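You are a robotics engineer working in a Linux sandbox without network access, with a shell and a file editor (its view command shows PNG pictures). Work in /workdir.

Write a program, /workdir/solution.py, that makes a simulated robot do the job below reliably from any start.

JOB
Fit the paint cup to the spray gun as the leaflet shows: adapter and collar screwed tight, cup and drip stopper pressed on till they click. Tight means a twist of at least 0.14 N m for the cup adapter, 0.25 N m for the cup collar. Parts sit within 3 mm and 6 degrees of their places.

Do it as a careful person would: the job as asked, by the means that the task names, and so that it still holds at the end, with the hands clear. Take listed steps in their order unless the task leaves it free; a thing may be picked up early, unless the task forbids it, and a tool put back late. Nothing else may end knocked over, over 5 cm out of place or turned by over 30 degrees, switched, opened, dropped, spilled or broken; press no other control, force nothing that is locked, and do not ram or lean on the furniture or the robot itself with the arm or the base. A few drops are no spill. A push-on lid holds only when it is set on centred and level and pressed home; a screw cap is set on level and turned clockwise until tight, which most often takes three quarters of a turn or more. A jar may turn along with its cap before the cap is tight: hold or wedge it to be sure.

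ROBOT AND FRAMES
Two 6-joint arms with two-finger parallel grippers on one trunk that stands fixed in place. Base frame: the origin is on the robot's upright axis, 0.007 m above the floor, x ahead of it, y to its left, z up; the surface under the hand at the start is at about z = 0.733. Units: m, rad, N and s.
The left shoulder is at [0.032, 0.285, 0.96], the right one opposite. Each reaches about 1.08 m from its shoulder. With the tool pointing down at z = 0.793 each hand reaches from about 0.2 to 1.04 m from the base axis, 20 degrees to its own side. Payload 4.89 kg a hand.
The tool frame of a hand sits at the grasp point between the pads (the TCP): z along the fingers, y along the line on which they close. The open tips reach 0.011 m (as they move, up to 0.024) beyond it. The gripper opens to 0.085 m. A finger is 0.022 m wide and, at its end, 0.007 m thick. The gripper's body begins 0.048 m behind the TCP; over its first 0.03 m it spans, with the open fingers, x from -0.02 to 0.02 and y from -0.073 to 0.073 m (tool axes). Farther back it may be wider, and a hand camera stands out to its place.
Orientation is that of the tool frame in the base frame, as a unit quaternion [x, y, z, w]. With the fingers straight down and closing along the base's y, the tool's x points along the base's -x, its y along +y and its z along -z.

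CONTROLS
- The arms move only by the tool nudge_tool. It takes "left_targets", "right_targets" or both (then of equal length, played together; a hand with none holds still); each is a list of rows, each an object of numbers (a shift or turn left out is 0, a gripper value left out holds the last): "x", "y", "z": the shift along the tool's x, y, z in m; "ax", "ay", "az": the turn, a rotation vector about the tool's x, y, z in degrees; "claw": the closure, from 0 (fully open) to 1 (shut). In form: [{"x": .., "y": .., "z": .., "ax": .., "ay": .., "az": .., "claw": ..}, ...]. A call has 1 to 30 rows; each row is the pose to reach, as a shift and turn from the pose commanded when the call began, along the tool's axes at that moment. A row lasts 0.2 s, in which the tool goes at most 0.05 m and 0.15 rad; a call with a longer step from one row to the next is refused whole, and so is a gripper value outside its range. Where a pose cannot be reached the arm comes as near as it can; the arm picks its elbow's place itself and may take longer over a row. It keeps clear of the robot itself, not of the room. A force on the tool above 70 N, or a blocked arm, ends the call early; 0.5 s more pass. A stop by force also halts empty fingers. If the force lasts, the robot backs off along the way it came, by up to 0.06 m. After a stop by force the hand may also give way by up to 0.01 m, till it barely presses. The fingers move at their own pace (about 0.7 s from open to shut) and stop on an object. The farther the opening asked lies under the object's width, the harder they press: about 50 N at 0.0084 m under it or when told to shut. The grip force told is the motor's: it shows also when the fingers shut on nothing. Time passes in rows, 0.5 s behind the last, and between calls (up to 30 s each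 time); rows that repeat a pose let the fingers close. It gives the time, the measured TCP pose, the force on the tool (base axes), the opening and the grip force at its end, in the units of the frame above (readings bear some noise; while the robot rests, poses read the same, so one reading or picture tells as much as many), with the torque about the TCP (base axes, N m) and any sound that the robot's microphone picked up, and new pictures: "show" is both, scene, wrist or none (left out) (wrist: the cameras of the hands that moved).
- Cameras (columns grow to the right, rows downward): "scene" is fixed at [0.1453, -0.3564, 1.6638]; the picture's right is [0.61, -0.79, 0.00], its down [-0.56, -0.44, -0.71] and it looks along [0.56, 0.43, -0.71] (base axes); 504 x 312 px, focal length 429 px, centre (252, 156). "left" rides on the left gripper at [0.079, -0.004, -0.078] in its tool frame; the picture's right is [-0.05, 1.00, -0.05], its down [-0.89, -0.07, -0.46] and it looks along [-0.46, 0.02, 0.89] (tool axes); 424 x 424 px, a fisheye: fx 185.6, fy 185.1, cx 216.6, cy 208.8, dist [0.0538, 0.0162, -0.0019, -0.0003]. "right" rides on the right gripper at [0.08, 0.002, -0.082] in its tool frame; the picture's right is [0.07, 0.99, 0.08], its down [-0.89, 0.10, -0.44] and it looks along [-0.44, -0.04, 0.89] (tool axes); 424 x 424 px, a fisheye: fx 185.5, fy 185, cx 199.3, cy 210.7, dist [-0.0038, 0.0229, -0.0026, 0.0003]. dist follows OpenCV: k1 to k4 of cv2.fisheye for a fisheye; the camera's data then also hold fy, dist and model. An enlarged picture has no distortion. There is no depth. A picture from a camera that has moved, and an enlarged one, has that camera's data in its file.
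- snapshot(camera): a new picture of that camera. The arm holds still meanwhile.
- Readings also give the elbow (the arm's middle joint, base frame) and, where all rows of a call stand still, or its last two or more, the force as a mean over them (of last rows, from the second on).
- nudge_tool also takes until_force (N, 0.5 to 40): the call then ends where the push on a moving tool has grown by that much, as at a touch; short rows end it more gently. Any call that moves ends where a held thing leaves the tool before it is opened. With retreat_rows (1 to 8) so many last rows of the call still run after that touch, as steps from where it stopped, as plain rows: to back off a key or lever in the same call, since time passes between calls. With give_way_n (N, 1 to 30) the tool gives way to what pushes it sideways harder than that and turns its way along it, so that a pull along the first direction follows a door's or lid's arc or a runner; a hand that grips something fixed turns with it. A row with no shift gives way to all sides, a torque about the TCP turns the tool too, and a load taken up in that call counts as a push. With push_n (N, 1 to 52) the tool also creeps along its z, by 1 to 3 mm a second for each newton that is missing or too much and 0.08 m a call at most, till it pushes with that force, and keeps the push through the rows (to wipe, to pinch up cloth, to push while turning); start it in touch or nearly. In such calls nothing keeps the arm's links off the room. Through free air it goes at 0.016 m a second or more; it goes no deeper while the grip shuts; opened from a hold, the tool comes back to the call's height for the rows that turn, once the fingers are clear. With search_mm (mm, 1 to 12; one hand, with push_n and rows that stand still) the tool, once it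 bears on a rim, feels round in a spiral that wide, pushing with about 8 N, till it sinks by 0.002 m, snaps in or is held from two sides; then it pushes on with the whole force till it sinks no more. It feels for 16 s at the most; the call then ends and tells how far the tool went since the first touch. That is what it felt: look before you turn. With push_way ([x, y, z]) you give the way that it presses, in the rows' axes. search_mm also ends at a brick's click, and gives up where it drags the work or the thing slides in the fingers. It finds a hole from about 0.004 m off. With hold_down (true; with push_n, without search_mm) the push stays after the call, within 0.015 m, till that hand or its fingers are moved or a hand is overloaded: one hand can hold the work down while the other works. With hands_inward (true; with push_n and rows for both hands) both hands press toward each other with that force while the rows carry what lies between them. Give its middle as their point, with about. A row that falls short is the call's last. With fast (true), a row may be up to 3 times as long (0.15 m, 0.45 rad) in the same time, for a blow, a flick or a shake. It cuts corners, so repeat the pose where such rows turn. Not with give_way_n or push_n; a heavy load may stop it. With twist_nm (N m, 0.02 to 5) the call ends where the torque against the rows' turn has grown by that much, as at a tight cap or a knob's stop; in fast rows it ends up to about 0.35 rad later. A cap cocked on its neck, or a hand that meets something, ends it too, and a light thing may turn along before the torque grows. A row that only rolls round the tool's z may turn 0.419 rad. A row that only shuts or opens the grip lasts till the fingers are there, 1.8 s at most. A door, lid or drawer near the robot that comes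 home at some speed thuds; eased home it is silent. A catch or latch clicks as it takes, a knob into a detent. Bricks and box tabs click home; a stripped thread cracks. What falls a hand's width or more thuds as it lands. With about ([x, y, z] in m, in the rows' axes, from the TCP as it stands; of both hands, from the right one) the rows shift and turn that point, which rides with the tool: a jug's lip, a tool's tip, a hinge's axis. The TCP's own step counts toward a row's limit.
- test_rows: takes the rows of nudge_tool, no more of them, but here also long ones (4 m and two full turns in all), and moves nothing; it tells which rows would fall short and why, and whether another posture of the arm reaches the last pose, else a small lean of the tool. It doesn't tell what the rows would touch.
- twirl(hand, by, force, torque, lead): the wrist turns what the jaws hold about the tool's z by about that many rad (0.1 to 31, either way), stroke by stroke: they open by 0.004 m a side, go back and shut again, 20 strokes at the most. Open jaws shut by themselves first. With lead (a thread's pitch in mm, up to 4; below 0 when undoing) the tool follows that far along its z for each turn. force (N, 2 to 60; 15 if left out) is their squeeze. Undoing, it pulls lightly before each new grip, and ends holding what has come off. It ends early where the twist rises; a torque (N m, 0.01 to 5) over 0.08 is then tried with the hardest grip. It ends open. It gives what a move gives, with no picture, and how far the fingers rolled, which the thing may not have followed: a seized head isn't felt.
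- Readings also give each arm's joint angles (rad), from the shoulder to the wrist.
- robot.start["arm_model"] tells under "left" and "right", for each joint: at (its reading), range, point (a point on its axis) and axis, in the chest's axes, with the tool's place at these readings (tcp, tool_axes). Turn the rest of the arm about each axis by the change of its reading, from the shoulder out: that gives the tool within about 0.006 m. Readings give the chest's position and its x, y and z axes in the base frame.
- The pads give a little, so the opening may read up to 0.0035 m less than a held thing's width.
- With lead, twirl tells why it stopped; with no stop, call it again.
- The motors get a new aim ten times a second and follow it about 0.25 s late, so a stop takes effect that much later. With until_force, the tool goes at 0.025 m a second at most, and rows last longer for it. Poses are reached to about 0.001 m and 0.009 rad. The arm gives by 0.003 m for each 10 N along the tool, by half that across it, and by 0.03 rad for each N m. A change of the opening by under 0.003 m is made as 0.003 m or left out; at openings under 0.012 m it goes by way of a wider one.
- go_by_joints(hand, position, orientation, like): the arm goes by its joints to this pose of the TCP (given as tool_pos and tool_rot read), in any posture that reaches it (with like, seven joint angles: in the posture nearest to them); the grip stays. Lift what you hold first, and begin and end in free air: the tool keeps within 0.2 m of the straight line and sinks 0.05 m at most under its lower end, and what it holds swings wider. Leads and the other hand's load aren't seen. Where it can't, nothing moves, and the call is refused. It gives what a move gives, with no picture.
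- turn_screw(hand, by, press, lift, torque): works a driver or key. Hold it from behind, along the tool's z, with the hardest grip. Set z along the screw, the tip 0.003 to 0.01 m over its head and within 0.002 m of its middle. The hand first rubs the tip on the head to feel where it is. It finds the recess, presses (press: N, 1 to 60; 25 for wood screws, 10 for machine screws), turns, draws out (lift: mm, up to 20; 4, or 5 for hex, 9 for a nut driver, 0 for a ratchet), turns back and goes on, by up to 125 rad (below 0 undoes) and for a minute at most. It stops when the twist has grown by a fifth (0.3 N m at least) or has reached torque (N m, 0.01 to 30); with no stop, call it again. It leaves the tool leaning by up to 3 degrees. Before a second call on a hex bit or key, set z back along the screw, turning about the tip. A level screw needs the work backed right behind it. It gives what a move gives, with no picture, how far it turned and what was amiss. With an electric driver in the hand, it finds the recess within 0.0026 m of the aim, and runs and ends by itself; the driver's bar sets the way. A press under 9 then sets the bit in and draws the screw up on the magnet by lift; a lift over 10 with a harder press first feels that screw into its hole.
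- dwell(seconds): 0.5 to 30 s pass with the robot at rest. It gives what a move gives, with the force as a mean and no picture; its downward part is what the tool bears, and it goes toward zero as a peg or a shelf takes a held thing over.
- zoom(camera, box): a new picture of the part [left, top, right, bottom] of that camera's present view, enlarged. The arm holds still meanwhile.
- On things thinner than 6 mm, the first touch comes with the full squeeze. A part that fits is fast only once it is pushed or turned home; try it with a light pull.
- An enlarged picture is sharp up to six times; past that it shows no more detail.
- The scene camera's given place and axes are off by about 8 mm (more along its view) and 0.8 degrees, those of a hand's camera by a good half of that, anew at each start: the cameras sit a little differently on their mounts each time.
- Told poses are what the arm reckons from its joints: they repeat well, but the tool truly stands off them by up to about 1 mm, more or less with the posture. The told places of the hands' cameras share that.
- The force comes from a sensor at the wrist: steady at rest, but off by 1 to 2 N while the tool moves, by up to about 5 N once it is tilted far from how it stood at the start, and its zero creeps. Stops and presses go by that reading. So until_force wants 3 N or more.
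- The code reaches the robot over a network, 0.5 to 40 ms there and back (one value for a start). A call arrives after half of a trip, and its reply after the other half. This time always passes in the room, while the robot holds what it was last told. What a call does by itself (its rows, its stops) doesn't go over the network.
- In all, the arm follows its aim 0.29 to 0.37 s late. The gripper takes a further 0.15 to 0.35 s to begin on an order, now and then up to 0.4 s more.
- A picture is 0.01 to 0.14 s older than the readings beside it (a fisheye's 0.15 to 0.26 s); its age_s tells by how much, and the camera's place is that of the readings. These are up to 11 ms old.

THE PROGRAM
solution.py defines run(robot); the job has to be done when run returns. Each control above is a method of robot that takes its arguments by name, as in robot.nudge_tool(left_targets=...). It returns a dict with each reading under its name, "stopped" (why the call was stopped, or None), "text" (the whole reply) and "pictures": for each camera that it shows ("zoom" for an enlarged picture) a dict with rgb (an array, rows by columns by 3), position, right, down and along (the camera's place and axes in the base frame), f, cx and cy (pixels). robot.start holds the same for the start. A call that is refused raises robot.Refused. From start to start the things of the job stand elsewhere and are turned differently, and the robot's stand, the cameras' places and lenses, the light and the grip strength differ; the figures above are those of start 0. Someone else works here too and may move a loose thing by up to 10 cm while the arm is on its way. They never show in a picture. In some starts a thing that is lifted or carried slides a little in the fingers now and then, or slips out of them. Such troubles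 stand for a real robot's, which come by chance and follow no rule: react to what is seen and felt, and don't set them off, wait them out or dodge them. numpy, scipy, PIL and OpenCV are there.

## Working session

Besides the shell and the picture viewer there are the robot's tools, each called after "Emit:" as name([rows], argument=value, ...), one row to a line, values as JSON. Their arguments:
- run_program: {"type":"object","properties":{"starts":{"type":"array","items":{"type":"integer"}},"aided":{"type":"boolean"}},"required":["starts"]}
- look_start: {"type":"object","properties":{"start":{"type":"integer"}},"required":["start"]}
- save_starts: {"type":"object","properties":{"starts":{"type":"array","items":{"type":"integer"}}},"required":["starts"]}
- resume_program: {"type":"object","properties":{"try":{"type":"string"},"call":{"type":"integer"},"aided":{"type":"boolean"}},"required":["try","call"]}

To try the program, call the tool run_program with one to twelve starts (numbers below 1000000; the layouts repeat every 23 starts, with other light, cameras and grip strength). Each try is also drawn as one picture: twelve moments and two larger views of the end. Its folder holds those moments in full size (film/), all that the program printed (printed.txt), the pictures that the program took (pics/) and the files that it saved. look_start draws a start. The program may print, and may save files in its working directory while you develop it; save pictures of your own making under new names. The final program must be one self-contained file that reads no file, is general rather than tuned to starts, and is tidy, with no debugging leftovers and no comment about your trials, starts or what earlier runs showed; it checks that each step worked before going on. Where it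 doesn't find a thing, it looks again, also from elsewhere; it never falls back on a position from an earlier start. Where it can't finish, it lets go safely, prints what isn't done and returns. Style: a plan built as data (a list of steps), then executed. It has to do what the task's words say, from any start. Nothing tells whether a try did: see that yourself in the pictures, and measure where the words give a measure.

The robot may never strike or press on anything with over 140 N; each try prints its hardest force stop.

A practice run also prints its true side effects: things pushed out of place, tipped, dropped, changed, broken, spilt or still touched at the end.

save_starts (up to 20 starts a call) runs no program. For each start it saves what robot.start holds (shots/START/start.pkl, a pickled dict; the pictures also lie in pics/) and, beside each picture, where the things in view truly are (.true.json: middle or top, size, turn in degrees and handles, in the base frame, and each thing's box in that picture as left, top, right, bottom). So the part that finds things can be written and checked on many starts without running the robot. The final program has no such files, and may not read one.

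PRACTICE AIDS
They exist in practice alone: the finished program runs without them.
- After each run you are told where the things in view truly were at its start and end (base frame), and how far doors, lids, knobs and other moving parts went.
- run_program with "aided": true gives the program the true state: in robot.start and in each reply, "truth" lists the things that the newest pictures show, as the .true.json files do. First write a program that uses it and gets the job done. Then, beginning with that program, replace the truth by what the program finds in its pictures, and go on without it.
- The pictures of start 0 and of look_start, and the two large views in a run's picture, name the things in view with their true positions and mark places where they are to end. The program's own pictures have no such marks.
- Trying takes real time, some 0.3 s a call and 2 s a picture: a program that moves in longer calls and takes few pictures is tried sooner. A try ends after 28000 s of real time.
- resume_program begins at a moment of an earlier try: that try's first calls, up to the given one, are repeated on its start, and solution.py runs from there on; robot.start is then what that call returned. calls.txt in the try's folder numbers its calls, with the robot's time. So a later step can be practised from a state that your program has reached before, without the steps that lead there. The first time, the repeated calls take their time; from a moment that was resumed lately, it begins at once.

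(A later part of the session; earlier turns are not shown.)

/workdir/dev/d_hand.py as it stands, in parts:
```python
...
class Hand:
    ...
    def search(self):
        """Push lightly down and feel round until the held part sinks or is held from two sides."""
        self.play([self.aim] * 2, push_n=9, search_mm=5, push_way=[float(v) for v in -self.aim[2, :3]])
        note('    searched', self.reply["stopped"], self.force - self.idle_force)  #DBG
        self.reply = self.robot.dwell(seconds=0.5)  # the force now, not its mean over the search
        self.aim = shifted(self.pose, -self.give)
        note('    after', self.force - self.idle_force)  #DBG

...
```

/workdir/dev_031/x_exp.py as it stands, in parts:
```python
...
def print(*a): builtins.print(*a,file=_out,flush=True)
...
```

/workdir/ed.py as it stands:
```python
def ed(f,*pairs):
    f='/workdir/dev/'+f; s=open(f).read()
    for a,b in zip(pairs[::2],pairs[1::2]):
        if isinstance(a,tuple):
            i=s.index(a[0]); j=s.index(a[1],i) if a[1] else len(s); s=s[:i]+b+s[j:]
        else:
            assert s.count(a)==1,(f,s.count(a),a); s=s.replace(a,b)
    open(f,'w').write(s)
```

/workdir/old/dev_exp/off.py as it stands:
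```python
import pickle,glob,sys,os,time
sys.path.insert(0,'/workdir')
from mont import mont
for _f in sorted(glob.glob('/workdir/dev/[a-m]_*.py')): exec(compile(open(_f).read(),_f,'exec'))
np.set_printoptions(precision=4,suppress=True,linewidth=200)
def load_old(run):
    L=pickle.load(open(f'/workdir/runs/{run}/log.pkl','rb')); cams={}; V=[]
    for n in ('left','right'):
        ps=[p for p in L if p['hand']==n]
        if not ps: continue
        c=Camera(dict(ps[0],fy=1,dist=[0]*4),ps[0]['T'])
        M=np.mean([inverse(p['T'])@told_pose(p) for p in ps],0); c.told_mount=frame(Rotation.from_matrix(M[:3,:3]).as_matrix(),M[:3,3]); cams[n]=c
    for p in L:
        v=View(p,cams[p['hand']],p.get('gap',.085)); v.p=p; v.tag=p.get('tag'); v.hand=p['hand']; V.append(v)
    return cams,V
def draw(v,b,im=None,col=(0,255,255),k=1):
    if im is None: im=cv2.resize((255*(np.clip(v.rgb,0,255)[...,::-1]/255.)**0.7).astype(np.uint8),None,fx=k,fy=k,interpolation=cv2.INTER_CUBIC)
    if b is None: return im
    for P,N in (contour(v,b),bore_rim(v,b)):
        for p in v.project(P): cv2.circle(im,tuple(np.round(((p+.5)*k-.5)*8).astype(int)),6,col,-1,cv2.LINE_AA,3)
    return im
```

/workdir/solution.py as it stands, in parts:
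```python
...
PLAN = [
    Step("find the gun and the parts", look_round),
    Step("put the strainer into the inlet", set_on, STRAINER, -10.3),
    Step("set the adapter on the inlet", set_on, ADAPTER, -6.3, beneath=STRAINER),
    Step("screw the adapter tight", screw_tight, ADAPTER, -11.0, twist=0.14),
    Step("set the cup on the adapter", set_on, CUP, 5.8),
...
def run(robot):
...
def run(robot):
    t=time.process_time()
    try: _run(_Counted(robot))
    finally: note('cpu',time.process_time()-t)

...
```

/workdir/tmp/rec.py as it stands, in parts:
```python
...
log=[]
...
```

```bash
cd /workdir && cat dev/f_find.py && cat vw.py && python3 vw.py 034_start35:99,100,133,134,163,164,187,188 4 0.6
```

```text
# ---------------------------------------------------------------- finding things

ALONG_BENCH = np.eye(3)[:2]
LEAFLET_LEAN = 60 * DEG  # it stands on an easel, and is the widest thing on the bench
GUN_HEIGHT = 129.6  # of the inlet's top over the bench; places count from there, in mm: to the nozzle, its left, up
GUN_MARKS = (("blue", (26, 0, -35)), ("blue", (-67, 0, -8)), ("yellow", (48, 0, -33)), ("red", (-81, 27, -56)))
GUN_BLOCKS = ((10, 58, -18, 18, -16), (-28, 10, -11, 11, -15), (-83, -28, -11, 11, 8), (-102, -40, -20, 20, -35),
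              (-94, -68, 0, 36, -44), (-112, 58, -47, 47, -127))  # rear, front, right, left, top


def surroundings(view, body):
    """The window of a view round a body, and each pixel's distance from the body's outline (NaN if hidden)."""
    inside, scale = body.silhouette(view), view.pixels_per_metre(body.middle)
    (x, y, width, height), margin = cv2.boundingRect(inside), math.ceil(7 * MM * scale)
    window = np.s_[max(y - margin, 0):y + height + margin, max(x - margin, 0):x + width + margin]
    away = cv2.distanceTransform(1 - inside[window], cv2.DIST_L2, 3) / scale
    return window, np.where(view.unhidden[window], away, np.nan)


def likeness(body, views):
    """How well the body's colour fills its outline, with bare bench round it: near 1 if the part is there."""
    scores = []
    for view in views:
        if view.share_shown(body.rings(4)) < 0.8:
            continue
        window, away = surroundings(view, body)
        own, bench = view.colours[body.shape.colour][window], view.colours["bench"][window]
        ring = (away > 1.5 * MM) & (away < 7 * MM)
        scores.append(own[away == 0].mean() - 0.7 * own[ring].mean() - 0.4 * (1 - bench[ring].mean()))
    return sum(scores) / (len(scores) + 0.2)


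def patches(view, shape):
    """The pixels at which a patch of the part's colour, and of about its size, stands out from the bench."""
    shrink = max(1.0, math.sqrt(shape.radius * shape.height / 2) * MM * view.focal / view.distance / 6)
    own, bench = (cv2.resize(view.colours[name] * view.unhidden, None, fx=1 / shrink, fy=1 / shrink,
                             interpolation=cv2.INTER_AREA) for name in (shape.colour, "bench"))
    contrast = cv2.GaussianBlur(own, (0, 0), 4) - cv2.GaussianBlur(own, (0, 0), 10)
    peaks = (contrast > 0.25) & (contrast == cv2.dilate(contrast, np.ones((9, 9))))
    return (np.argwhere(peaks & (cv2.blur(bench, (27, 27)) > 0.3))[:, ::-1] + 0.5) * shrink - 0.5


def centred(body, view):
    """The body shifted along the bench onto the patch of its colour."""
    window, away = surroundings(view, body)
    inside, patch = np.argwhere(away == 0), np.argwhere((away < 7 * MM) & (view.colours[body.shape.colour][window] > 0))
    if not (len(inside) and len(patch)):
        return body
    pixel = view.project(body.middle) + (patch.mean(0) - inside.mean(0))[::-1]
    return body.moved(frame(origin=view.at_height(pixel, body.middle[2]) - body.middle))


def sightings(shape, views, bench, size):
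    """The ways in which the part may be resting on the bench, as (likeness, body), the best first."""
    found = []
    for view in views:
        for pixel, tilt in itertools.product(patches(view, shape), shape.tilts):
            height = shape.resting(bench * UP, tilt, 0, size).middle[2]
            spot = np.r_[view.at_height(pixel, height)[:2], bench]
            bodies = [centred(shape.resting(spot, tilt, heading * DEG, size), view)
                      for heading in range(0, 360 if tilt % 180 else 1, 20)]
            best = max(bodies, key=lambda body: likeness(body, [view]))
            found.append((likeness(best, views), best))
    return sorted(found, key=lambda item: -item[0])


def resting_fits(shape, views, bench, size):
    """Fits (body, support) of the part in each way in which it can rest on the bench."""
    rivals = {}
    for _, body in sightings(shape, views, bench, size):
        rivals.setdefault(round(angle(body.axis, UP) / DEG), body)
    for tilt, rival in rivals.items():
        turns = np.arange(0, 2 * math.pi, 3 * MM / rival.extent) if tilt % 180 else [0]
        shifts = plane_grid(0, [4 * MM + rival.extent / 4] * 2, 1.2 * MM).reshape(-1, 3)
        bodies = scan([rival.turned(turn * UP) for turn in turns], views, shifts)
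        for body in bodies[:3] + [body for body in bodies if body.axis @ bodies[0].axis < 0.8][:2]:
            free = freedoms([*(4 * MM * ALONG_BENCH), 0.5 * MM * UP], [0.3 * UP, 0.03 * np.cross(UP, body.axis)], 0.01)
            yield fit(body, views, free, (2, 1.5, 1, 0.6))


def askew_fits(guess, views):
    """Fits (body, support) of the part in any attitude near a guess, as when it has come to rest on something."""
    gains = [(view.colours[guess.shape.colour] - 0.5) * view.unhidden for view in views]

    def posed(values):
        body = replace(guess, axis=unit(values[3:]))
        return replace(body, foot=body.foot + guess.middle - body.middle + values[:3])

    def misfit(values):
        return -sum(np.vdot(gain, posed(values).silhouette(view)) for gain, view in zip(gains, views))

    shifts = np.mgrid[-6:7:1.5, -6:7:1.5, -6:7:2].reshape(3, -1).T * MM
    for upward in ((0, 1), (-1, 0)):
        bounds = [(-0.025, 0.025)] * 3 + [(-1, 1), (-1, 1), upward]
        rough = posed(differential_evolution(misfit, bounds, maxiter=25, popsize=6, polish=False).x)
        tilts = plane_grid(0, (0.3, 0.3), 0.1).reshape(-1, 3) @ axis_frame(rough.foot, rough.axis)[:3, :3].T
        for body in [rough] + scan([rough.turned(tilt) for tilt in tilts], views, shifts)[:2]:
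            yield fit(body, views, freedoms(2 * MM * np.eye(3), 0.1 * np.eye(3), 0.005))


def recognise(guess, views, bench):
    """The loose part as it shows in close views, or None if it is not there."""
    def judged(body, support):
        like, hollow = likeness(body, views), max(hollowness(view, body)[0] for view in views)
        plain = like > 0.25 and all(view.share_shown(body.rings(8)) > 0.5 for view in views)
        edges = support + 0.3 * (hollow - 0.5) * bool(body.shape.bore)
        note('   rival', plain * edges + like / 2 + 0.03 * (body.axis[2] > 0.99), support, body, like, hollow)  #DBG
        return plain * edges + like / 2 + 0.03 * (body.axis[2] > 0.99), body

    results = [(0.65, None)] + [judged(*found) for found in resting_fits(guess.shape, views, bench, guess.size)]
    if all(score < 0.9 for score, _ in results):
        results += [judged(body, support - 0.2) for body, support in askew_fits(guess, views)]
    return max(results, key=lambda result: result[0])[1]


def recognise_fitted(seat, views):
    """The part in or above its seat on the gun, or None if it is not there."""
    free = freedoms([*(0.5 * MM * ALONG_BENCH), 3 * MM * UP], 0.02 * len(views) ** 2 * ALONG_BENCH, 0.005)
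    results = []
    for rise in (0, -4, 4, 8, 12, 16):
        body = replace(seat, shape=seat.shape.showing, foot=seat.at(rise))
        body, support = fit(body, views, free)
        colour = np.mean([view.colours[seat.shape.colour][(body.silhouette(view) * view.unhidden) > 0].mean()
                          for view in views])
        results.append((support + 0.3 * colour, replace(body, shape=seat.shape)))
        note('   perch', rise, support, colour, (body.middle - seat.middle) / MM, angle(body.axis, UP) / DEG)  #DBG
    score, body = max(results, key=lambda result: result[0])
    return body if score > 0.56 else None


def colour_share(views, colour, points):
    """For each point, the share of the views in which it has the colour."""
    pixels = [view.project(points) for view in views]
    masks = [cv2.GaussianBlur(view.colours[colour], (0, 0), 4 * MM * view.focal / view.distance) for view in views]
    return sum(map(sample, masks, pixels)) / (1 + sum(map(sample, (view.unhidden for view in views), pixels)))


def find_gun(views, grid, size):
    """The gun's frame (at the inlet's top, x to the nozzle), by its coloured parts over a grid on the bench."""
    marks = np.array([place for _, place in GUN_MARKS]) * size * MM
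    caps = grid + UP * (GUN_HEIGHT * size * MM + marks[0, 2])
    caps = caps.reshape(-1, 3)[np.argsort(colour_share(views, "blue", caps), axis=None)[-400:]]
    turns = np.array([rotation(heading * DEG * UP) for heading in range(0, 360, 2)])
    inlets = caps[:, None] - turns @ marks[0]
    score = sum(colour_share(views, colour, inlets + turns @ mark) for (colour, _), mark in zip(GUN_MARKS, marks))
    cap, turn = np.unravel_index(np.argmax(score), score.shape)
    note('   gun', score.max(), inlets[cap, turn], 2 * turn)  #DBG
    return frame(turns[turn], inlets[cap, turn]) if score.max() > 1.2 else None


def find_inlet(views, near, size):
    """The gun's inlet near a point, by its dark bore in a bright rim. Gives it and the share of its edges seen."""
    tops = near + np.mgrid[-15:15, -15:15, -16:16:2].reshape(3, -1).T * MM
    spokes = np.array([level(turn * DEG) for turn in range(0, 360, 30)]) * INLET.bore * size * MM
    score = 0
    for view in views:
        grey = np.log(view.rgb.mean(-1) / view.camera.bench_colour.mean() + 0.15)
        bore, rim = (sample(grey, view.project(tops[:, None] + share * spokes)) for share in (0.6, 1.25))
        score += np.minimum(rim - bore, 1).mean(1)
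    inlet = Body(INLET, tops[np.argmax(score)] - UP * INLET.height * size * MM, UP, size)
    return fit(inlet, views, freedoms(shifts=2 * MM * np.eye(3), growth=0.03), (1, 0.6, 0.4))


def columns(tops, bench, step):
    """Points that fill the space from the bench up to each of the tops."""
    points = (tops[:, None] - UP * np.arange(0, 0.3, step)[:, None]).reshape(-1, 3)
    return points[points[:, 2] > bench]


def gun_points(gun, bench, size):
    tops = [(u, v, top) for rear, front, right, left, top in GUN_BLOCKS
            for u in np.linspace(rear, front, (front - rear) // 3)
            for v in np.linspace(right, left, (left - right) // 3)]
    return columns(apply(gun, np.array(tops) * size * MM), bench, 6 * MM)


def find_clutter(views, grid, known, gun):
    """Points that fill whatever else stands on the bench: the wooden holder, the leaflet and other things.

    The grid's step is 5 mm. What is broad and far back is taken to be tall, what is far in front for floor,
    and a holder with a small footprint to stand on its edge."""
    bare, strange, wood = np.zeros((3, *grid.shape[:2]), bool)
    for view in views:
        pixels, ways = view.project(grid), known - view.eye
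        seen, bench = sample(view.unhidden, pixels) > 0.99, sample(view.colours["bare"], pixels) > 0.5
        shadows = cKDTree(view.eye + ways * (grid[0, 0, 2] - view.eye[2]) / np.minimum(ways[:, 2:], -0.01))
        bare |= grow(grow(seen & bench, -1), 1)
        wood |= seen & (sample(view.colours["wood"], pixels) > 0.5)
        strange[seen & ~bench] |= np.isinf(shadows.query(grid[seen & ~bench], distance_upper_bound=0.008)[0])
    behind, things = grid[..., 0] - gun[0], grow(grow(strange & ~bare, -2), 2)
    wood = grow(grow(grow(wood & things, 2), -4), 4) & (behind < 0.15)
    others = grow(grow(grow(things & ~wood & (behind > -0.15), 2), -4), 2)
    _, labels, boxes, _ = cv2.connectedComponentsWithStats(others.astype(np.uint8))
    leaflet = others & (boxes[labels, cv2.CC_STAT_HEIGHT] > 70)
    depth = np.cumsum(np.maximum.accumulate(leaflet, axis=1), axis=1) * 5 * MM
    slope = cv2.dilate(depth * math.tan(LEAFLET_LEAN), np.ones((11, 3)))
    tall = grow(grow(others, -4), 6) & (behind > 0.08)
    heights = np.select([grow(leaflet, 2), tall, grow(others, 1), things & grow(wood, 2)],
                        [np.minimum(slope, 0.27), 0.27, 0.055, 0.017 if wood.sum() > 490 else 0.055])
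    tops = (grid + UP * heights[..., None])[np.indices(tall.shape).sum(0) % 2 == 0]
    return columns(tops, grid[0, 0, 2], 0.012)
# vw.py run:n,n,n run:n ... [cols] [scale] -> tmp/a.png with the last fit drawn on each view
exec(open('/workdir/dev/off.py').read())
ims=[];lab=[]; opt=[a for a in sys.argv[1:] if ':' not in a]
for a in sys.argv[1:]:
    if ':' not in a: continue
    run,ns=a.split(':'); cams,V,F=load(run)
    for n in ns.split(','):
        raw=n.endswith('r'); n=int(n.rstrip('r')); v=V[n]; fs=[f for f in F if n in f['views']]; im=draw(v,None)
        if fs and not raw:
            f=max(fs,key=lambda f:f['support']); draw(v,unplain(f['after']),im)
        ims.append(im); lab.append(f'{run} {n} {v.tag} '+(f"{f['support']:.2f}" if fs and not raw else ''))
cv2.imwrite('/workdir/tmp/a.png',mont(ims,int(opt[0]) if opt else 4,float(opt[1]) if len(opt)>1 else 0.9,lab))
```

View /workdir/tmp/a.png

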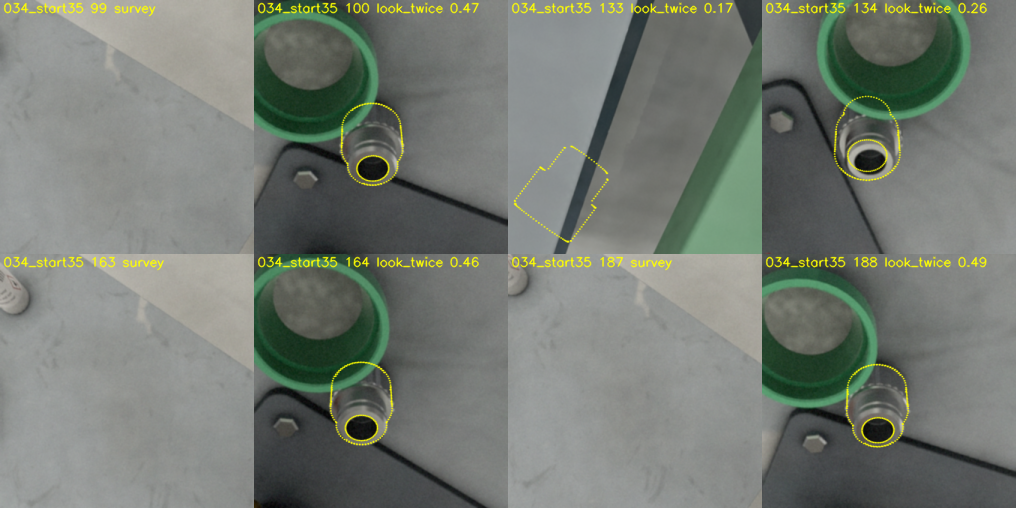

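```bash
cd /workdir && for v in 101 135 165 189; do echo v$v; grep " v$v " runs/034_start35/log.txt | grep rival | sort -k6 -n -r | head -4 | cut -c1-200; done; cat dev/b_view.py | sed -n 1,130p
```

```text
v101
 373.6 c195 v101    rival 0.1505 0.4675 <adapter [ 812.8 -144.7  740.9] ax [0. 0. 1.] x1.065> 0.2411 1
 373.6 c195 v101    rival 0.102 0.2853 <adapter [ 809.5 -145.6  769. ] ax [ 0.  0. -1.] x1.062> 0.2041 0.1379
 373.6 c195 v101    rival -0.01672 0.2599 <adapter [ 816.2 -138.6  753.1] ax [-0.191 -0.982 -0.001] x1.066> -0.03345 0.6533
 373.6 c195 v101    rival 0.3264 0.2278 <adapter [ 822.7 -149.   752.9] ax [-0.942  0.335 -0.001] x1.062> 0.2721 0.3751
v135
 521.6 c259 v135    rival 0.08392 0.2646 <adapter [ 812.7 -147.3  768.9] ax [ 0. -0. -1.] x1.064> 0.1678 0.5781
 521.6 c259 v135    rival 0.366 0.2147 <adapter [ 829.8 -165.2  753.2] ax [ 1.     0.026 -0.004] x1.064> 0.2782 0.5407
 521.6 c259 v135    rival 0.1148 0.2102 <adapter [ 856.3 -169.6  753.1] ax [-0.995  0.1   -0.008] x1.062> 0.2297 1
 521.6 c259 v135    rival 0.1148 0.2102 <adapter [ 856.3 -169.6  753.1] ax [-0.995  0.1   -0.008] x1.062> 0.2297 1
v165
 659.6 c316 v165    rival 0.1337 0.4587 <adapter [ 812.7 -144.7  741. ] ax [0. 0. 1.] x1.067> 0.2075 1
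 659.6 c316 v165    rival 0.02938 0.2809 <adapter [ 792.5 -178.5  769.1] ax [ 0. -0. -1.] x1.065> 0.05875 0.07576
 659.6 c316 v165    rival 0.3465 0.236 <adapter [ 823.2 -143.9  752.9] ax [-1.    -0.005  0.001] x1.058> 0.262 0.4317
 659.6 c316 v165    rival 0.1219 0.2284 <adapter [ 823.6 -146.6  753.2] ax [-0.99   0.144 -0.004] x1.066> 0.2439 0.2995
v189
 755.8 c359 v189    rival 0.7913 0.4851 <adapter [ 812.8 -144.9  740.9] ax [0. 0. 1.] x1.066> 0.2522 1
 755.8 c359 v189    rival 0.08607 0.2853 <adapter [ 809.6 -146.3  769. ] ax [ 0. -0. -1.] x1.064> 0.1721 0.173
 755.8 c359 v189    rival 0.3708 0.259 <adapter [ 823.2 -142.6  753.1] ax [-0.985 -0.174 -0.001] x1.063> 0.2543 0.4486
 755.8 c359 v189    rival -0.01357 0.2272 <adapter [ 816.7 -138.6  753.1] ax [-0.244 -0.97   0.006] x1.061> -0.02713 0.4685


# ---------------------------------------------------------------- pictures

def tip_reach(gap):
    """How far the finger tips stand beyond the TCP; they swing on parallel links."""
    return math.sqrt(0.05715 ** 2 - (gap / 2 - 0.005) ** 2) - 0.0329


def gripper_blocks(gap):
    """Corner points of convex blocks that cover the gripper, in the tool frame."""
    tip, half = tip_reach(gap), gap / 2
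    outlines = [(0.011, [(y, z) for y in (half, half + 0.0075) for z in (tip - 0.002, tip - 0.038)]),
                (0.007, [(half, tip), (half + 0.008, tip), (half + 0.015, tip - 0.016), (half + 0.02, tip - 0.04),
                         (half, tip - 0.04)]),
                (0.02, [(half + 0.002, tip - 0.04), (half + 0.034, tip - 0.04), (0.075, -0.07), (0.007, -0.09)])]
    blocks = [np.array([(x, side * y, z) for y, z in outline for x in (-width, width)])
              for width, outline in outlines for side in (-1, 1)]
    body = [(x * s, y, z) for x, z in ((0.018, -0.052), (0.038, -0.074), (0.038, -0.09)) for s in (-1, 1)
            for y in (-0.04, 0.04)]
    return blocks + [np.array(body)]


def sample(image, pixels):
    pixels = np.asarray(pixels, np.float32)
    return cv2.remap(image, pixels[..., 0], pixels[..., 1], cv2.INTER_LINEAR)


def fill_hull(mask, pixels, value):
    hull = cv2.convexHull(np.round(np.clip(pixels, -5000, 5000) * 8).astype(np.int32))
    cv2.fillConvexPoly(mask, hull, value, shift=3)


def grow(mask, pixels):
    """Widen a mask, or narrow it if `pixels` is negative."""
    disc = cv2.getStructuringElement(cv2.MORPH_ELLIPSE, (2 * abs(int(pixels)) + 1,) * 2)
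    return (cv2.dilate if pixels > 0 else cv2.erode)(mask.astype(np.uint8), disc) > 0


def filled(mask):
    mask = mask.astype(np.uint8)
    return cv2.drawContours(mask, cv2.findContours(mask, cv2.RETR_EXTERNAL, cv2.CHAIN_APPROX_SIMPLE)[0], -1, 1, -1)


def told_pose(picture):
    axes = np.column_stack([picture["right"], picture["down"], picture["along"]])
    return frame(Rotation.from_matrix(axes).as_matrix(), picture["position"])


class Camera:
    """A hand's fisheye camera: its lens, its told mount and the correction found for that mount."""

    def __init__(self, picture, tool):
        self.focal = np.array([picture["f"], picture["fy"]])
        self.centre = np.array([picture["cx"], picture["cy"]])
        self.dist = picture["dist"]
        self.size = picture["rgb"].shape[0]
        self.told_mount = inverse(tool) @ told_pose(picture)
        self.correction = np.eye(4)
        self.bench_colour, self.calibrated = None, False

    @property
    def mount(self):
        return self.told_mount @ self.correction

    def box(self, point, radius):
        """The box in the fisheye picture round a ball given in the tool frame."""
        point = apply(inverse(self.mount), point)
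        off = math.atan2(norm(point[:2]), point[2])
        bent = off * (1 + sum(k * off ** (2 * i + 2) for i, k in enumerate(self.dist)))
        half = max(self.size / 14, self.focal[0] * math.atan2(radius, norm(point)))
        middle = np.clip(self.centre + self.focal * bent * unit(point[:2]), half, self.size - half)
        return [float(v) for v in (*(middle - half), *(middle + half))]


class View:
    """An enlarged, distortion-free picture from a hand's camera."""

    def __init__(self, picture, camera, gap, distance):
        self.camera, self.gap, self.distance, self.told = camera, gap, distance, told_pose(picture)
        self.focal, self.centre = picture["f"], np.array([picture["cx"], picture["cy"]]) - 0.5
        self.rgb = cv2.GaussianBlur(np.asarray(picture["rgb"], np.float32), (0, 0), 0.8)
        self.tool = self.told @ inverse(camera.told_mount)

    @property
    def pose(self):
        return self.told @ self.camera.correction

    @property
    def eye(self):
        return self.pose[:3, 3]

    def project(self, points):
        local = apply(inverse(self.pose), points)
        return self.centre + self.focal * local[..., :2] / np.maximum(local[..., 2:], 0.002)

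    def rays(self, pixels):
        flat = (np.asarray(pixels, float) - self.centre) / self.focal
        return unit(np.concatenate([flat, np.ones_like(flat[..., :1])], -1) @ self.pose[:3, :3].T)

    def at_height(self, pixels, height):
        ways = self.rays(pixels)
        return self.eye + ways * (height - self.eye[2]) / np.minimum(ways[..., 2:], -0.01)

    def pixels_per_metre(self, point):
        return self.focal / max(apply(inverse(self.pose), point)[2], 0.01)

    def unhidden(self):
        """1 where the picture is not covered by the gripper."""
        mask = np.zeros(self.rgb.shape[:2], np.uint8)
        for block in gripper_blocks(self.gap):
            fill_hull(mask, self.project(apply(self.tool, block)), 1)
        return (~grow(mask, 5)).astype(np.float32)

    def colours(self):
        """A mask for each colour that matters, judged against the bench's grey."""
        rgb = self.rgb / self.camera.bench_colour
        rgb /= min(np.percentile(np.r_[rgb[rgb > 0.75], 1], 30), 1.2)
        red, green, blue = np.moveaxis(rgb, -1, 0)
        grey = rgb.mean(-1)
        plain = np.ptp(rgb, axis=-1) < 0.2 * grey + 0.06
        scale, log = min(MM * self.focal / self.distance, 6), np.log(grey + 0.1)
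        detail = abs(cv2.GaussianBlur(log, (0, 0), 0.3 * scale) - cv2.GaussianBlur(log, (0, 0), 1.5 * scale))
        glinting = cv2.GaussianBlur(np.minimum(detail, 0.08), (0, 0), 1.5 * scale) > 0.028
        masks = {"yellow": (np.minimum(red, green) > 1.8 * blue + 0.05) & (green > 0.65 * red),
                 "red": red > 1.9 * np.maximum(green, blue) + 0.05,
                 "green": green > 1.2 * np.maximum(red, blue) + 0.015,
                 "blue": blue > 1.5 * np.maximum(red, green) + 0.05,
```

```bash
cd /workdir && cat tmp/mkrec.py tmp/rec.py; nproc; cat > tmp/riv.py <<'E'
# from logs: list rivals with like in the gate's neighbourhood and a high edge score
import re,glob,sys
for f in sorted(glob.glob('runs/03[234]_start*/log.txt')):
    for l in open(f):
        m=re.search(r'v(\d+)\s+rival (\S+) (\S+) (<.*>) (\S+) (\S+)',l)
        if m:
            sc,sup,like,hol=float(m[2]),float(m[3]),float(m[5]),float(m[6])
            e=sup+0.3*(hol-0.5)*(('adapter' in l) or ('collar' in l))
            if like<=0.25 and e+like/2>0.6: print(f.split('/')[1],m[1],round(e+like/2,2),sup,like,hol,m[4])
E
python3 tmp/riv.py | head -60
```

```text
# collect the examine pairs with truth into one compact data set
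exec(open('dev/off.py').read())
for R in sys.argv[1:]:
  out=[]
  for d in sorted(glob.glob(f'runs/{R}_start*')):
    f=open(d+'/views.pkl','rb'); raw=[]; F=[]
    while True:
        try: x=pickle.load(f)
        except Exception: break
        (raw if x['kind']=='view' else F).append(x)
    done=set(); size=[float(l.split()[4]) for l in open(d+'/log.txt') if ' size ' in l][0]; z=[float(l.split()[6]) for l in open(d+'/log.txt') if ' size ' in l][0]
    for x in F:
        n=x['views']
        if len(n)!=2 or n[0] in done or raw[n[0]]['tag'] not in('examine','look_twice') or x['before'][1][2]>z+.1: continue
        done.add(n[0]); out.append(dict(run=d[5:],n=n,views=[raw[i] for i in n],name=x['before'][0],size=size,bench=z))
  pickle.dump(out,open(f'tmp/pairs{R}.pkl','wb')); print(R,len(out))
exec(open('dev/off.py').read())
log=[]
def note(*a): log.append(a)
def mkview(d):
    c=Camera.__new__(Camera); c.__dict__.update(d['camera']); v=View(d['picture'],c,d['gap'],norm(d['point']-d['picture']['position'])); v.truth=d.get('truth'); v.point=d['point']; return v
if __name__=='__main__':
  R={}; T={}
  for run in sys.argv[1].split(','):
   for e in pickle.load(open(f'tmp/pairs{run}.pkl','rb')):
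    if len(sys.argv)>2 and not any(n in e['name'].split()[1] for n in sys.argv[2:]): continue
    V=[mkview(d) for d in e['views']]; log.clear(); t0=time.time(); r=recognise(Body(SH[e["name"]],V[0].point-UP*SH[e["name"]].height*e["size"]*MM/2,UP,e["size"]),V,e["bench"]); T.setdefault(e['name'],[]).append(time.time()-t0)
    t=(V[0].truth or {}).get(e['name']); log.sort(key=lambda a:-a[1]); ident=f"[{e['run'][:3]}_{e['run'][9:]}:{e['n'][0]}]"
    there=t and norm(np.array(t['centre'])-V[0].point)<.02
    key=(e['name'].split()[1],'+' if there else '-' if t else '?')
    if not log:
        if there: R.setdefault(key,[]).append('none'+ident)
        continue
    b=log[0][3]; second=max([a[1] for a in log if angle(a[3].axis,b.axis)>.3],default=0)
    err=norm(np.array(t['centre'])-b.middle) if t else 0
    if t and not there and err<.003: key=(key[0],'+edge')
    bad=there and (err>.003 or abs(t['tilt']-angle(b.axis,UP)/DEG)>10)
    R.setdefault(key,[]).append(f'{log[0][1]*100:.0f}/{second*100:.0f}'+(f'!{err/MM:.0f}' if bad else '')+(ident if bad or (there and log[0][1]<.85) or (key[1]=='-' and log[0][1]>.6) else ''))
  for k,r in sorted(R.items()): print(*k,*r)
  print({k:round(np.mean(v),1) for k,v in T.items()})
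2
032_start1 109 0.98 0.9785 0.0 0.0 <lid [907.1  64.1 743.1] ax [0. 0. 1.] x1.028>
033_start28 78 0.72 0.7238 0.0 0.4341 <sieve [ 772.2 -296.5  747.1] ax [0. 0. 1.] x0.981>
033_start41 124 0.9 0.9016 0.0 0.0 <stopper [633.   49.2 754. ] ax [-0.906  0.422 -0.012] x1.093>
034_start24 72 0.9 0.9032 0.0 0.9456 <sieve [ 750.2 -415.7  744. ] ax [0. 0. 1.] x1.025>
034_start29 65 0.87 0.717 0.0 1.0 <adapter [668.7 380.9 735.7] ax [0. 0. 1.] x1.049>
034_start32 85 0.97 0.9685 0.0 0.8628 <sieve [ 732.3 -120.   733.8] ax [0. 0. 1.] x0.957>
034_start35 101 0.74 0.4675 0.2411 1.0 <adapter [ 812.8 -144.7  740.9] ax [0. 0. 1.] x1.065>
034_start35 115 0.77 0.5162 0.2089 1.0 <adapter [ 812.5 -144.6  741. ] ax [0. 0. 1.] x1.067>
034_start35 165 0.71 0.4587 0.2075 1.0 <adapter [ 812.7 -144.7  741. ] ax [0. 0. 1.] x1.067>
034_start41 110 0.71 0.7143 0.0 0.0 <cup [474.4 508.6 772.6] ax [ 0.261 -0.965  0.001] x1.093>
034_start41 110 0.61 0.614 0.0 0.0 <cup [479.4 509.7 772.5] ax [ 0.193 -0.981  0.002] x1.094>
034_start41 110 0.67 0.6724 0.0 0.0 <cup [474.9 505.3 772.7] ax [ 0.266 -0.964 -0.   ] x1.093>
034_start41 250 0.85 0.8514 0.0 0.0 <cup [ 628.2 -143.   772.6] ax [-0.259  0.966  0.001] x1.094>
034_start41 250 0.85 0.8493 0.0 0.0 <cup [ 627.8 -140.9  772.6] ax [-0.26   0.965  0.001] x1.093>
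034_start41 250 0.85 0.8493 0.0 0.0 <cup [ 627.8 -140.9  772.6] ax [-0.261  0.965  0.   ] x1.093>
034_start56 83 0.91 0.9057 0.0 0.0 <lid [ 813.4 -252.1  769.9] ax [ 0. -0. -1.] x1.082>
```

```bash
cd /workdir && grep -v -E 'rival|perch|twist|stroke|trimmed' runs/034_start41/log.txt | grep -E 'DROP|PRINT|heard|<cup|route' | grep -v ' loose ' | cut -c1-200 | head -90
```

```text
  74.0 c56 v35    candidate 0.7136 <cup [525.8 445.2 772.8] ax [ 0.766 -0.643  0.   ] x1.101> (true [-1.4  1.3 -0.8] tilt 90/90)
  74.0 c56 v35    candidate 0.5075 <cup [813.2 506.9 828.6] ax [ 0.  0. -1.] x1.101> (true [-257.2  -86.9  -15.3] tilt 90/180)
  74.0 c56 v35    candidate 0.3066 <cup [1031.5  214.   828.6] ax [ 0.  0. -1.] x1.101> (true [-475.5  206.   -15.3] tilt 90/180)
 152.4 c83 v45    route [0.2, 0.2] [0.031  0.0374] [86 -4  9] [87  2 11] [84 16 25] [82 23 22]
 185.3 c100 v51    route [0.2, 0.2] [0.0163 0.018 ] [66 19  8] [67 19 13] [79 22 27] [82 23 21]
 403.0 c223 v56 located <cup [525.9 446.9 772.9] ax [ 0.751 -0.66  -0.009] x1.092> (true [-0.6  0.2 -0.6] tilt 90/91)
 403.0 c223 v56 carry 0.2184 left None pick (h 139 lean 1 roll -0) place (h 195 lean -90 roll -0) seat <cup [47.   0.  12.1] ax [-1. -0. -0.] x1.092>
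 413.5 c229 v58    route [0.2, 0.2] [0.0295 0.0312] [56 42  9] [70 40 11] [82 26 28] [81 23 25]
 415.9 c230 v58 DROP paint cup 0 22 <cup [672.4 426.9 830. ] ax [ 0.8   -0.547  0.247] x1.092>
 417.7 c231 v58 PRINT Setback: dropped for the test
 419.1 c232 v58   ! heard: thud, thud
 428.8 c237 v60    candidate 0.2931 <cup [854.4 528.4 772.6] ax [-0.94  -0.342  0.   ] x1.093> (true [-125.8  -91.4 -740.6] tilt 90/90)
 428.8 c237 v60    candidate 0.216 <cup [519.9 203.  828. ] ax [ 0.  0. -1.] x1.093> (true [ 170.1  220.  -755. ] tilt 90/180)
 489.8 c272 v80    candidate 0.4865 <cup [817.9 510.2 828. ] ax [ 0.  0. -1.] x1.093> (true [-127.9  -87.2 -755. ] tilt 90/180)
 489.8 c272 v80    candidate 0.3532 <cup [983.1 217.7 772.6] ax [1. 0. 0.] x1.093> (true [-334.1  205.3 -740.6] tilt 90/90)
 489.8 c272 v80    candidate 0.2559 <cup [510.  905.5 772.6] ax [-0.94  -0.342  0.   ] x1.093> (true [ 218.6 -468.5 -740.6] tilt 90/90)
 489.8 c272 v80    candidate 0.509 <cup [817.9 510.2 828. ] ax [ 0.  0. -1.] x1.093> (true [-127.9  -87.2 -755. ] tilt 90/180)
 489.8 c272 v80    candidate 0.3619 <cup [510.  905.5 772.6] ax [-0.94  -0.342  0.   ] x1.093> (true [ 218.6 -468.5 -740.6] tilt 90/90)
 489.8 c272 v80    candidate 0.2929 <cup [983.1 217.7 772.6] ax [1. 0. 0.] x1.093> (true [-334.1  205.3 -740.6] tilt 90/90)
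 546.1 c291 v88 PRINT Setback: the paint cup is not to be found
 585.9 c317 v104    candidate 0.4413 <cup [810.  506.3 828. ] ax [ 0.  0. -1.] x1.093> (true [-120.   -83.3 -755. ] tilt 90/180)
 585.9 c317 v104    candidate 0.3648 <cup [989.4 219.1 772.6] ax [1. 0. 0.] x1.093> (true [-340.4  203.9 -740.6] tilt 90/90)
 585.9 c317 v104    candidate 0.2021 <cup [387.1 285.9 772.6] ax [0.174 0.985 0.   ] x1.093> (true [ 295.7   96.7 -740.6] tilt 90/90)
 585.9 c317 v104    candidate 0.462 <cup [810.  506.3 828. ] ax [ 0.  0. -1.] x1.093> (true [-120.   -83.3 -755. ] tilt 90/180)
 585.9 c317 v104    candidate 0.3021 <cup [989.4 219.1 772.6] ax [1. 0. 0.] x1.093> (true [-340.4  203.9 -740.6] tilt 90/90)
 585.9 c317 v104    candidate 0.2655 <cup [387.1 285.9 772.6] ax [0.174 0.985 0.   ] x1.093> (true [ 295.7   96.7 -740.6] tilt 90/90)
 639.4 c334 v112 PRINT Setback: the paint cup is not to be found
 651.3 c338 v114    candidate 0.2927 <cup [853.3 528.3 772.6] ax [-0.94  -0.342  0.   ] x1.093> (true [-124.8  -91.3 -740.6] tilt 90/90)
 651.3 c338 v114    candidate 0.2589 <cup [518.6 210.2 828. ] ax [ 0.  0. -1.] x1.093> (true [ 171.4  212.8 -755. ] tilt 90/180)
 712.5 c372 v134    candidate 0.447 <cup [813.9 504.5 828. ] ax [ 0.  0. -1.] x1.093> (true [-123.9  -81.5 -755. ] tilt 90/180)
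 712.5 c372 v134    candidate 0.3507 <cup [990.5 219.  772.6] ax [1. 0. 0.] x1.093> (true [-341.6  204.  -740.6] tilt 90/90)
 712.5 c372 v134    candidate 0.2933 <cup [1012.4  228.3  745.9] ax [0. 0. 1.] x1.093> (true [-322.4  194.7 -755. ] tilt 90/0)
 712.5 c372 v134    candidate 0.4668 <cup [813.9 504.5 828. ] ax [ 0.  0. -1.] x1.093> (true [-123.9  -81.5 -755. ] tilt 90/180)
 712.5 c372 v134    candidate 0.2874 <cup [990.5 219.  772.6] ax [1. 0. 0.] x1.093> (true [-341.6  204.  -740.6] tilt 90/90)
 712.5 c372 v134    candidate 0.2858 <cup [495.5 409.4 772.6] ax [-0.94  -0.342  0.   ] x1.093> (true [ 233.1   27.6 -740.6] tilt 90/90)
 767.0 c389 v142 PRINT Setback: the paint cup is not to be found
 777.9 c393 v144    candidate 0.3673 <cup [843.3 541.2 772.6] ax [-0.766 -0.643  0.   ] x1.093> (true [-121.9  -91.9 -740.6] tilt 90/90)
 827.4 c424 v162    candidate 0.5649 <cup [817.5 508.4 828. ] ax [ 0.  0. -1.] x1.093> (true [-127.5  -85.4 -755. ] tilt 90/180)
 827.4 c424 v162    candidate 0.3066 <cup [1027.1  217.2  828. ] ax [ 0.  0. -1.] x1.093> (true [-337.1  205.8 -755. ] tilt 90/180)
 827.4 c424 v162    candidate 0.248 <cup [1017.3  278.   772.6] ax [ 0.174 -0.985  0.   ] x1.093> (true [-334.4  185.5 -740.6] tilt 90/90)
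 827.4 c424 v162    candidate 0.5865 <cup [817.5 508.4 828. ] ax [ 0.  0. -1.] x1.093> (true [-127.5  -85.4 -755. ] tilt 90/180)
 827.4 c424 v162    candidate 0.2443 <cup [1027.1  217.2  828. ] ax [ 0.  0. -1.] x1.093> (true [-337.1  205.8 -755. ] tilt 90/180)
 827.4 c424 v162    candidate 0.2278 <cup [964.  562.9 772.6] ax [-0.174  0.985  0.   ] x1.093> (true [-266.9 -180.3 -740.6] tilt 90/90)
 881.8 c441 v170 PRINT Setback: the paint cup is not to be found
 920.3 c467 v186    candidate 0.473 <cup [819.1 508.  828. ] ax [ 0.  0. -1.] x1.093> (true [-129.1  -85.  -755. ] tilt 90/180)
 920.3 c467 v186    candidate 0.3131 <cup [1026.8  219.1  828. ] ax [ 0.  0. -1.] x1.093> (true [-336.8  203.9 -755. ] tilt 90/180)
 920.3 c467 v186    candidate 0.203 <cup [1035.   631.   772.6] ax [0.94  0.342 0.   ] x1.093> (true [-383.6 -222.  -740.6] tilt 90/90)
 920.3 c467 v186    candidate 0.4945 <cup [819.1 508.  828. ] ax [ 0.  0. -1.] x1.093> (true [-129.1  -85.  -755. ] tilt 90/180)
 920.3 c467 v186    candidate 0.2513 <cup [1026.8  219.1  828. ] ax [ 0.  0. -1.] x1.093> (true [-336.8  203.9 -755. ] tilt 90/180)
 920.3 c467 v186    candidate 0.2442 <cup [960.9 556.7 772.6] ax [-0.174  0.985  0.   ] x1.093> (true [-263.8 -174.1 -740.6] tilt 90/90)
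 973.3 c484 v194 PRINT Setback: the paint cup is not to be found
 987.0 c488 v196    candidate 0.3323 <cup [844.1 541.2 772.6] ax [-0.766 -0.643  0.   ] x1.093> (true [-122.6  -91.8 -740.6] tilt 90/90)
1035.5 c518 v214    candidate 0.6009 <cup [815.  504.2 828. ] ax [ 0.  0. -1.] x1.093> (true [-125.   -81.2 -755. ] tilt 90/180)
1035.5 c518 v214    candidate 0.3212 <cup [989.6 219.1 772.6] ax [1. 0. 0.] x1.093> (true [-340.7  203.9 -740.6] tilt 90/90)
1035.5 c518 v214    candidate 0.2704 <cup [1078.2  691.3  772.6] ax [ 0.174 -0.985  0.   ] x1.093> (true [-395.3 -227.9 -740.6] tilt 90/90)
1035.5 c518 v214    candidate 0.6206 <cup [815.  504.2 828. ] ax [ 0.  0. -1.] x1.093> (true [-125.   -81.2 -755. ] tilt 90/180)
1035.5 c518 v214    candidate 0.2982 <cup [1078.2  691.3  772.6] ax [ 0.174 -0.985  0.   ] x1.093> (true [-395.3 -227.9 -740.6] tilt 90/90)
1035.5 c518 v214    candidate 0.2584 <cup [989.6 219.1 772.6] ax [1. 0. 0.] x1.093> (true [-340.7  203.9 -740.6] tilt 90/90)
1090.6 c535 v222 PRINT Setback: the paint cup is not to be found
1104.3 c539 v224    candidate 0.313 <cup [843.4 541.2 772.6] ax [-0.766 -0.643  0.   ] x1.093> (true [-121.9  -91.8 -740.6] tilt 90/90)
1154.2 c570 v242    candidate 0.5079 <cup [814.9 508.9 828. ] ax [ 0.  0. -1.] x1.093> (true [-124.9  -85.9 -755. ] tilt 90/180)
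1154.2 c570 v242    candidate 0.3309 <cup [1021.   212.9  745.9] ax [0. 0. 1.] x1.093> (true [-331.   210.1 -755. ] tilt 90/0)
1154.2 c570 v242    candidate 0.2917 <cup [1084.5  238.4  772.6] ax [-0.94  -0.342  0.   ] x1.093> (true [-356.   198.6 -740.6] tilt 90/90)
1154.2 c570 v242    candidate 0.5299 <cup [814.9 508.9 828. ] ax [ 0.  0. -1.] x1.093> (true [-124.9  -85.9 -755. ] tilt 90/180)
1154.2 c570 v242    candidate 0.27 <cup [1021.   212.9  745.9] ax [0. 0. 1.] x1.093> (true [-331.   210.1 -755. ] tilt 90/0)
1154.2 c570 v242    candidate 0.2336 <cup [1113.8  661.7  772.6] ax [-0.94  -0.342  0.   ] x1.093> (true [-385.2 -224.7 -740.6] tilt 90/90)
1219.9 c591 v250 PRINT Setback: the paint cup is not to be found
1277.8 c620 v266    candidate 0.4463 <cup [817.8 499.7 828. ] ax [ 0.  0. -1.] x1.093> (true [-127.8  -76.7 -755. ] tilt 90/180)
1277.8 c620 v266    candidate 0.27 <cup [993.  236.7 772.6] ax [ 0.94  -0.342  0.   ] x1.093> (true [-341.6  200.3 -740.6] tilt 90/90)
1277.8 c620 v266    candidate 0.2056 <cup [1093.8  590.3  772.6] ax [-0.174  0.985  0.   ] x1.093> (true [-396.6 -207.8 -740.6] tilt 90/90)
1277.8 c620 v266    candidate 0.4639 <cup [817.8 499.7 828. ] ax [ 0.  0. -1.] x1.093> (true [-127.8  -76.7 -755. ] tilt 90/180)
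1277.8 c620 v266    candidate 0.2588 <cup [361.3 322.6 745.9] ax [0. 0. 1.] x1.093> (true [ 328.7  100.4 -755. ] tilt 90/0)
1277.8 c620 v266    candidate 0.2383 <cup [962.1 559.1 772.6] ax [-0.174  0.985  0.   ] x1.093> (true [-265.  -176.5 -740.6] tilt 90/90)
1334.4 c637 v274 PRINT Setback: the paint cup is not to be found
1343.1 c638 v274 PRINT Not done: set the cup on the adapter; press the cup on till it clicks; put the sieve into the cup; put the lid on; set the collar on the cup; screw the collar tight; set the dri
```

```bash
cd /workdir && python3 - <<'E'
from ed import ed
ed('f_find.py','plain = like > 0.25 and','plain = like > 0.15 and')
E
cat build.sh; ./build.sh final; wc solution.py; awk 'length>120' solution.py; python3 -m pyflakes solution.py 2>&1 | head; grep -n 'note(\|truth\|DBG' solution.py | head; sed -n 1,165p solution.py
```

```text
#!/bin/sh
# build.sh dev | final
cd /workdir
if [ "$1" = final ]; then cat dev/[a-m]_*.py | grep -v '#DBG' > solution.py; else cat dev/[a-m]_*.py dev/x_log.py $2 > solution.py; fi
python -m py_compile solution.py && wc -l solution.py
1896 solution.py
 1896 11780 92421 solution.py
python3.13: No module named pyflakes
import functools
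import itertools
import math
from dataclasses import dataclass, replace

import cv2
import numpy as np
from scipy.optimize import differential_evolution, least_squares
from scipy.spatial import cKDTree
from scipy.spatial.distance import cdist
from scipy.spatial.transform import Rotation

MM = 0.001
DEG = math.pi / 180
UP = np.array([0.0, 0.0, 1.0])


class Setback(Exception):
    """A step did not work this time; it may be tried again."""


# ---------------------------------------------------------------- geometry

def norm(v):
    return np.linalg.norm(v, axis=-1)


def unit(v):
    v = np.asarray(v, float)
    return v / (norm(v)[..., None] + 1e-12)


def level(heading):
    return np.array([math.cos(heading), math.sin(heading), 0.0])


def angle(a, b):
    return math.acos(np.clip(unit(a) @ unit(b), -1, 1))


def rotation(vector):
    return Rotation.from_rotvec(vector).as_matrix()


def frame(axes=np.eye(3), origin=(0, 0, 0)):
    pose = np.eye(4)
    pose[:3, :3], pose[:3, 3] = axes, origin
    return pose


def inverse(pose):
    return frame(pose[:3, :3].T, -pose[:3, :3].T @ pose[:3, 3])


def apply(pose, points):
    return np.asarray(points) @ pose[:3, :3].T + pose[:3, 3]


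def shifted(pose, shift):
    return frame(pose[:3, :3], pose[:3, 3] + shift)


def turned(pose, vector, about):
    turn = rotation(vector)
    return frame(turn, about - turn @ about) @ pose


def turn_between(a, b):
    return Rotation.from_matrix(a[:3, :3].T @ b[:3, :3]).as_rotvec()


def axis_frame(origin, axis):
    """A frame with z along the axis and y level."""
    z = unit(axis)
    y = unit(np.cross(UP, z)) if abs(z[2]) < 0.98 else unit(np.cross(z, [1.0, 0, 0]))
    return frame(np.column_stack([np.cross(y, z), y, z]), origin)


def attitude(heading, lean):
    """Tool axes with the camera toward `heading` and the fingers leaning that way from straight down."""
    out = level(heading)
    x, z = math.cos(lean) * out + math.sin(lean) * UP, math.sin(lean) * out - math.cos(lean) * UP
    return np.column_stack([x, np.cross(z, x), z])


def straight(a, b, step, turn_step=0.12):
    """Evenly spaced poses after a, up to b."""
    turn, shift = turn_between(a, b), b[:3, 3] - a[:3, 3]
    count = max(1, math.ceil(norm(shift) / step), math.ceil(norm(turn) / turn_step))
    return [frame(a[:3, :3] @ rotation(turn * t), a[:3, 3] + shift * t) for t in np.arange(1, count + 1) / count]


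def meeting_point(origins, ways):
    """The point nearest to all rays."""
    across = np.eye(3) - ways[:, :, None] * ways[:, None, :]
    return np.linalg.lstsq(across.sum(0), np.einsum("nij,nj->i", across, origins), rcond=None)[0]


class Arm:
    """Closed-form kinematics of one arm, with the elbow up and the wrist as at the start."""

    def __init__(self, start, name):
        model = start["arm_model"][name]
        point, axis = np.array(model["point"]), np.array(model["axis"])
        self.side = 1 if name == "left" else -1
        self.base = point[0] + start["chest position"]
        self.upper = norm(np.cross(point[3] - point[1], axis[1]))
        self.fore = norm(np.cross(point[4] - point[3], axis[1]))
        self.offset = (point[5] - point[0]) @ axis[1]
        self.link = abs((point[6] - point[5]) @ axis[5])
        self.tool = abs((model["tcp"] - point[5]) @ axis[6])
        self.low, self.high = np.array(model["range"])[[0, 1, 3, 4, 5, 6]].T + [[0.04], [-0.04]]
        self.low[2], self.low[4], self.high[4] = 0.2, 0.4, math.pi - 0.4  # clear of singular postures

    def bearing(self, point):
        return math.atan2(point[1] - self.base[1], point[0] - self.base[0])

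    def chain(self, q):
        """The tool's pose, and the corners of the arm from the elbow to the wrist."""
        out = level(-self.side * q[0])
        across = np.array([-out[1], out[0], 0])
        elbow = self.base + self.upper * (math.sin(q[1]) * out + math.cos(q[1]) * UP)
        first = elbow + self.fore * (math.sin(q[1] + q[2]) * out + math.cos(q[1] + q[2]) * UP)
        second = first + self.offset * across
        pitch = q[1] + q[2] - q[3]
        link = math.cos(pitch) * out - math.sin(pitch) * UP
        under = -math.sin(pitch) * out - math.cos(pitch) * UP
        wrist = second + self.link * link
        z = math.sin(q[4]) * under - self.side * math.cos(q[4]) * across
        aside = math.sin(q[4]) * across + self.side * math.cos(q[4]) * under
        cos, sin = math.cos(q[5]), -self.side * math.sin(q[5])
        axes = np.column_stack([sin * aside - cos * link, cos * aside + sin * link, z])
        return frame(axes, wrist + self.tool * z), np.array([elbow, first, second, wrist])

    def joints(self, pose):
        """The joint angles for a tool pose, or None if it is out of reach."""
        x, z = pose[:3, 0], pose[:3, 2]
        wrist = pose[:3, 3] - self.tool * z - self.base
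        radius = math.hypot(wrist[0], wrist[1])
        if radius < 0.25:
            return None
        heading = math.atan2(wrist[1], wrist[0]) - math.asin(self.offset / radius)
        out = level(heading)
        across = np.array([-out[1], out[0], 0])
        bend = math.acos(max(-1, min(1, -self.side * (z @ across))))
        pitch = math.atan2(-z @ out, -z[2])
        link = math.cos(pitch) * out - math.sin(pitch) * UP
        under = -math.sin(pitch) * out - math.cos(pitch) * UP
        first = wrist - self.link * link
        far, high = first @ out, first[2]
        cos = (far ** 2 + high ** 2 - self.upper ** 2 - self.fore ** 2) / (2 * self.upper * self.fore)
        if abs(cos) > 1:
            return None
        elbow = math.acos(cos)
        lift = math.atan2(far, high) - math.atan2(self.fore * math.sin(elbow), self.upper + self.fore * cos)
        aside = math.sin(bend) * across + self.side * math.cos(bend) * under
        roll = -self.side * math.atan2(x @ aside, -x @ link)
        q = np.array([-self.side * heading, lift, elbow, lift + elbow - pitch, bend, roll])
        return q if self.slack(q) >= 0 else None

    def slack(self, q):
        return min((q - self.low).min(), (self.high - q).min())


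# ---------------------------------------------------------------- pictures
```

```bash
cd /workdir && python3 - <<'E'
s=open('dev/a_geom.py').read()
if not s.startswith('"""'):
    open('dev/a_geom.py','w').write('"""Fit the paint cup to the spray gun. PLAN, near the end, lists the steps; run() carries them out."""\n'+s)
E
./build.sh final; head -3 solution.py; rm -rf dev_035; cp -r dev dev_035
```

```text
1897 solution.py
"""Fit the paint cup to the spray gun. PLAN, near the end, lists the steps; run() carries them out."""
import functools
import itertools
```

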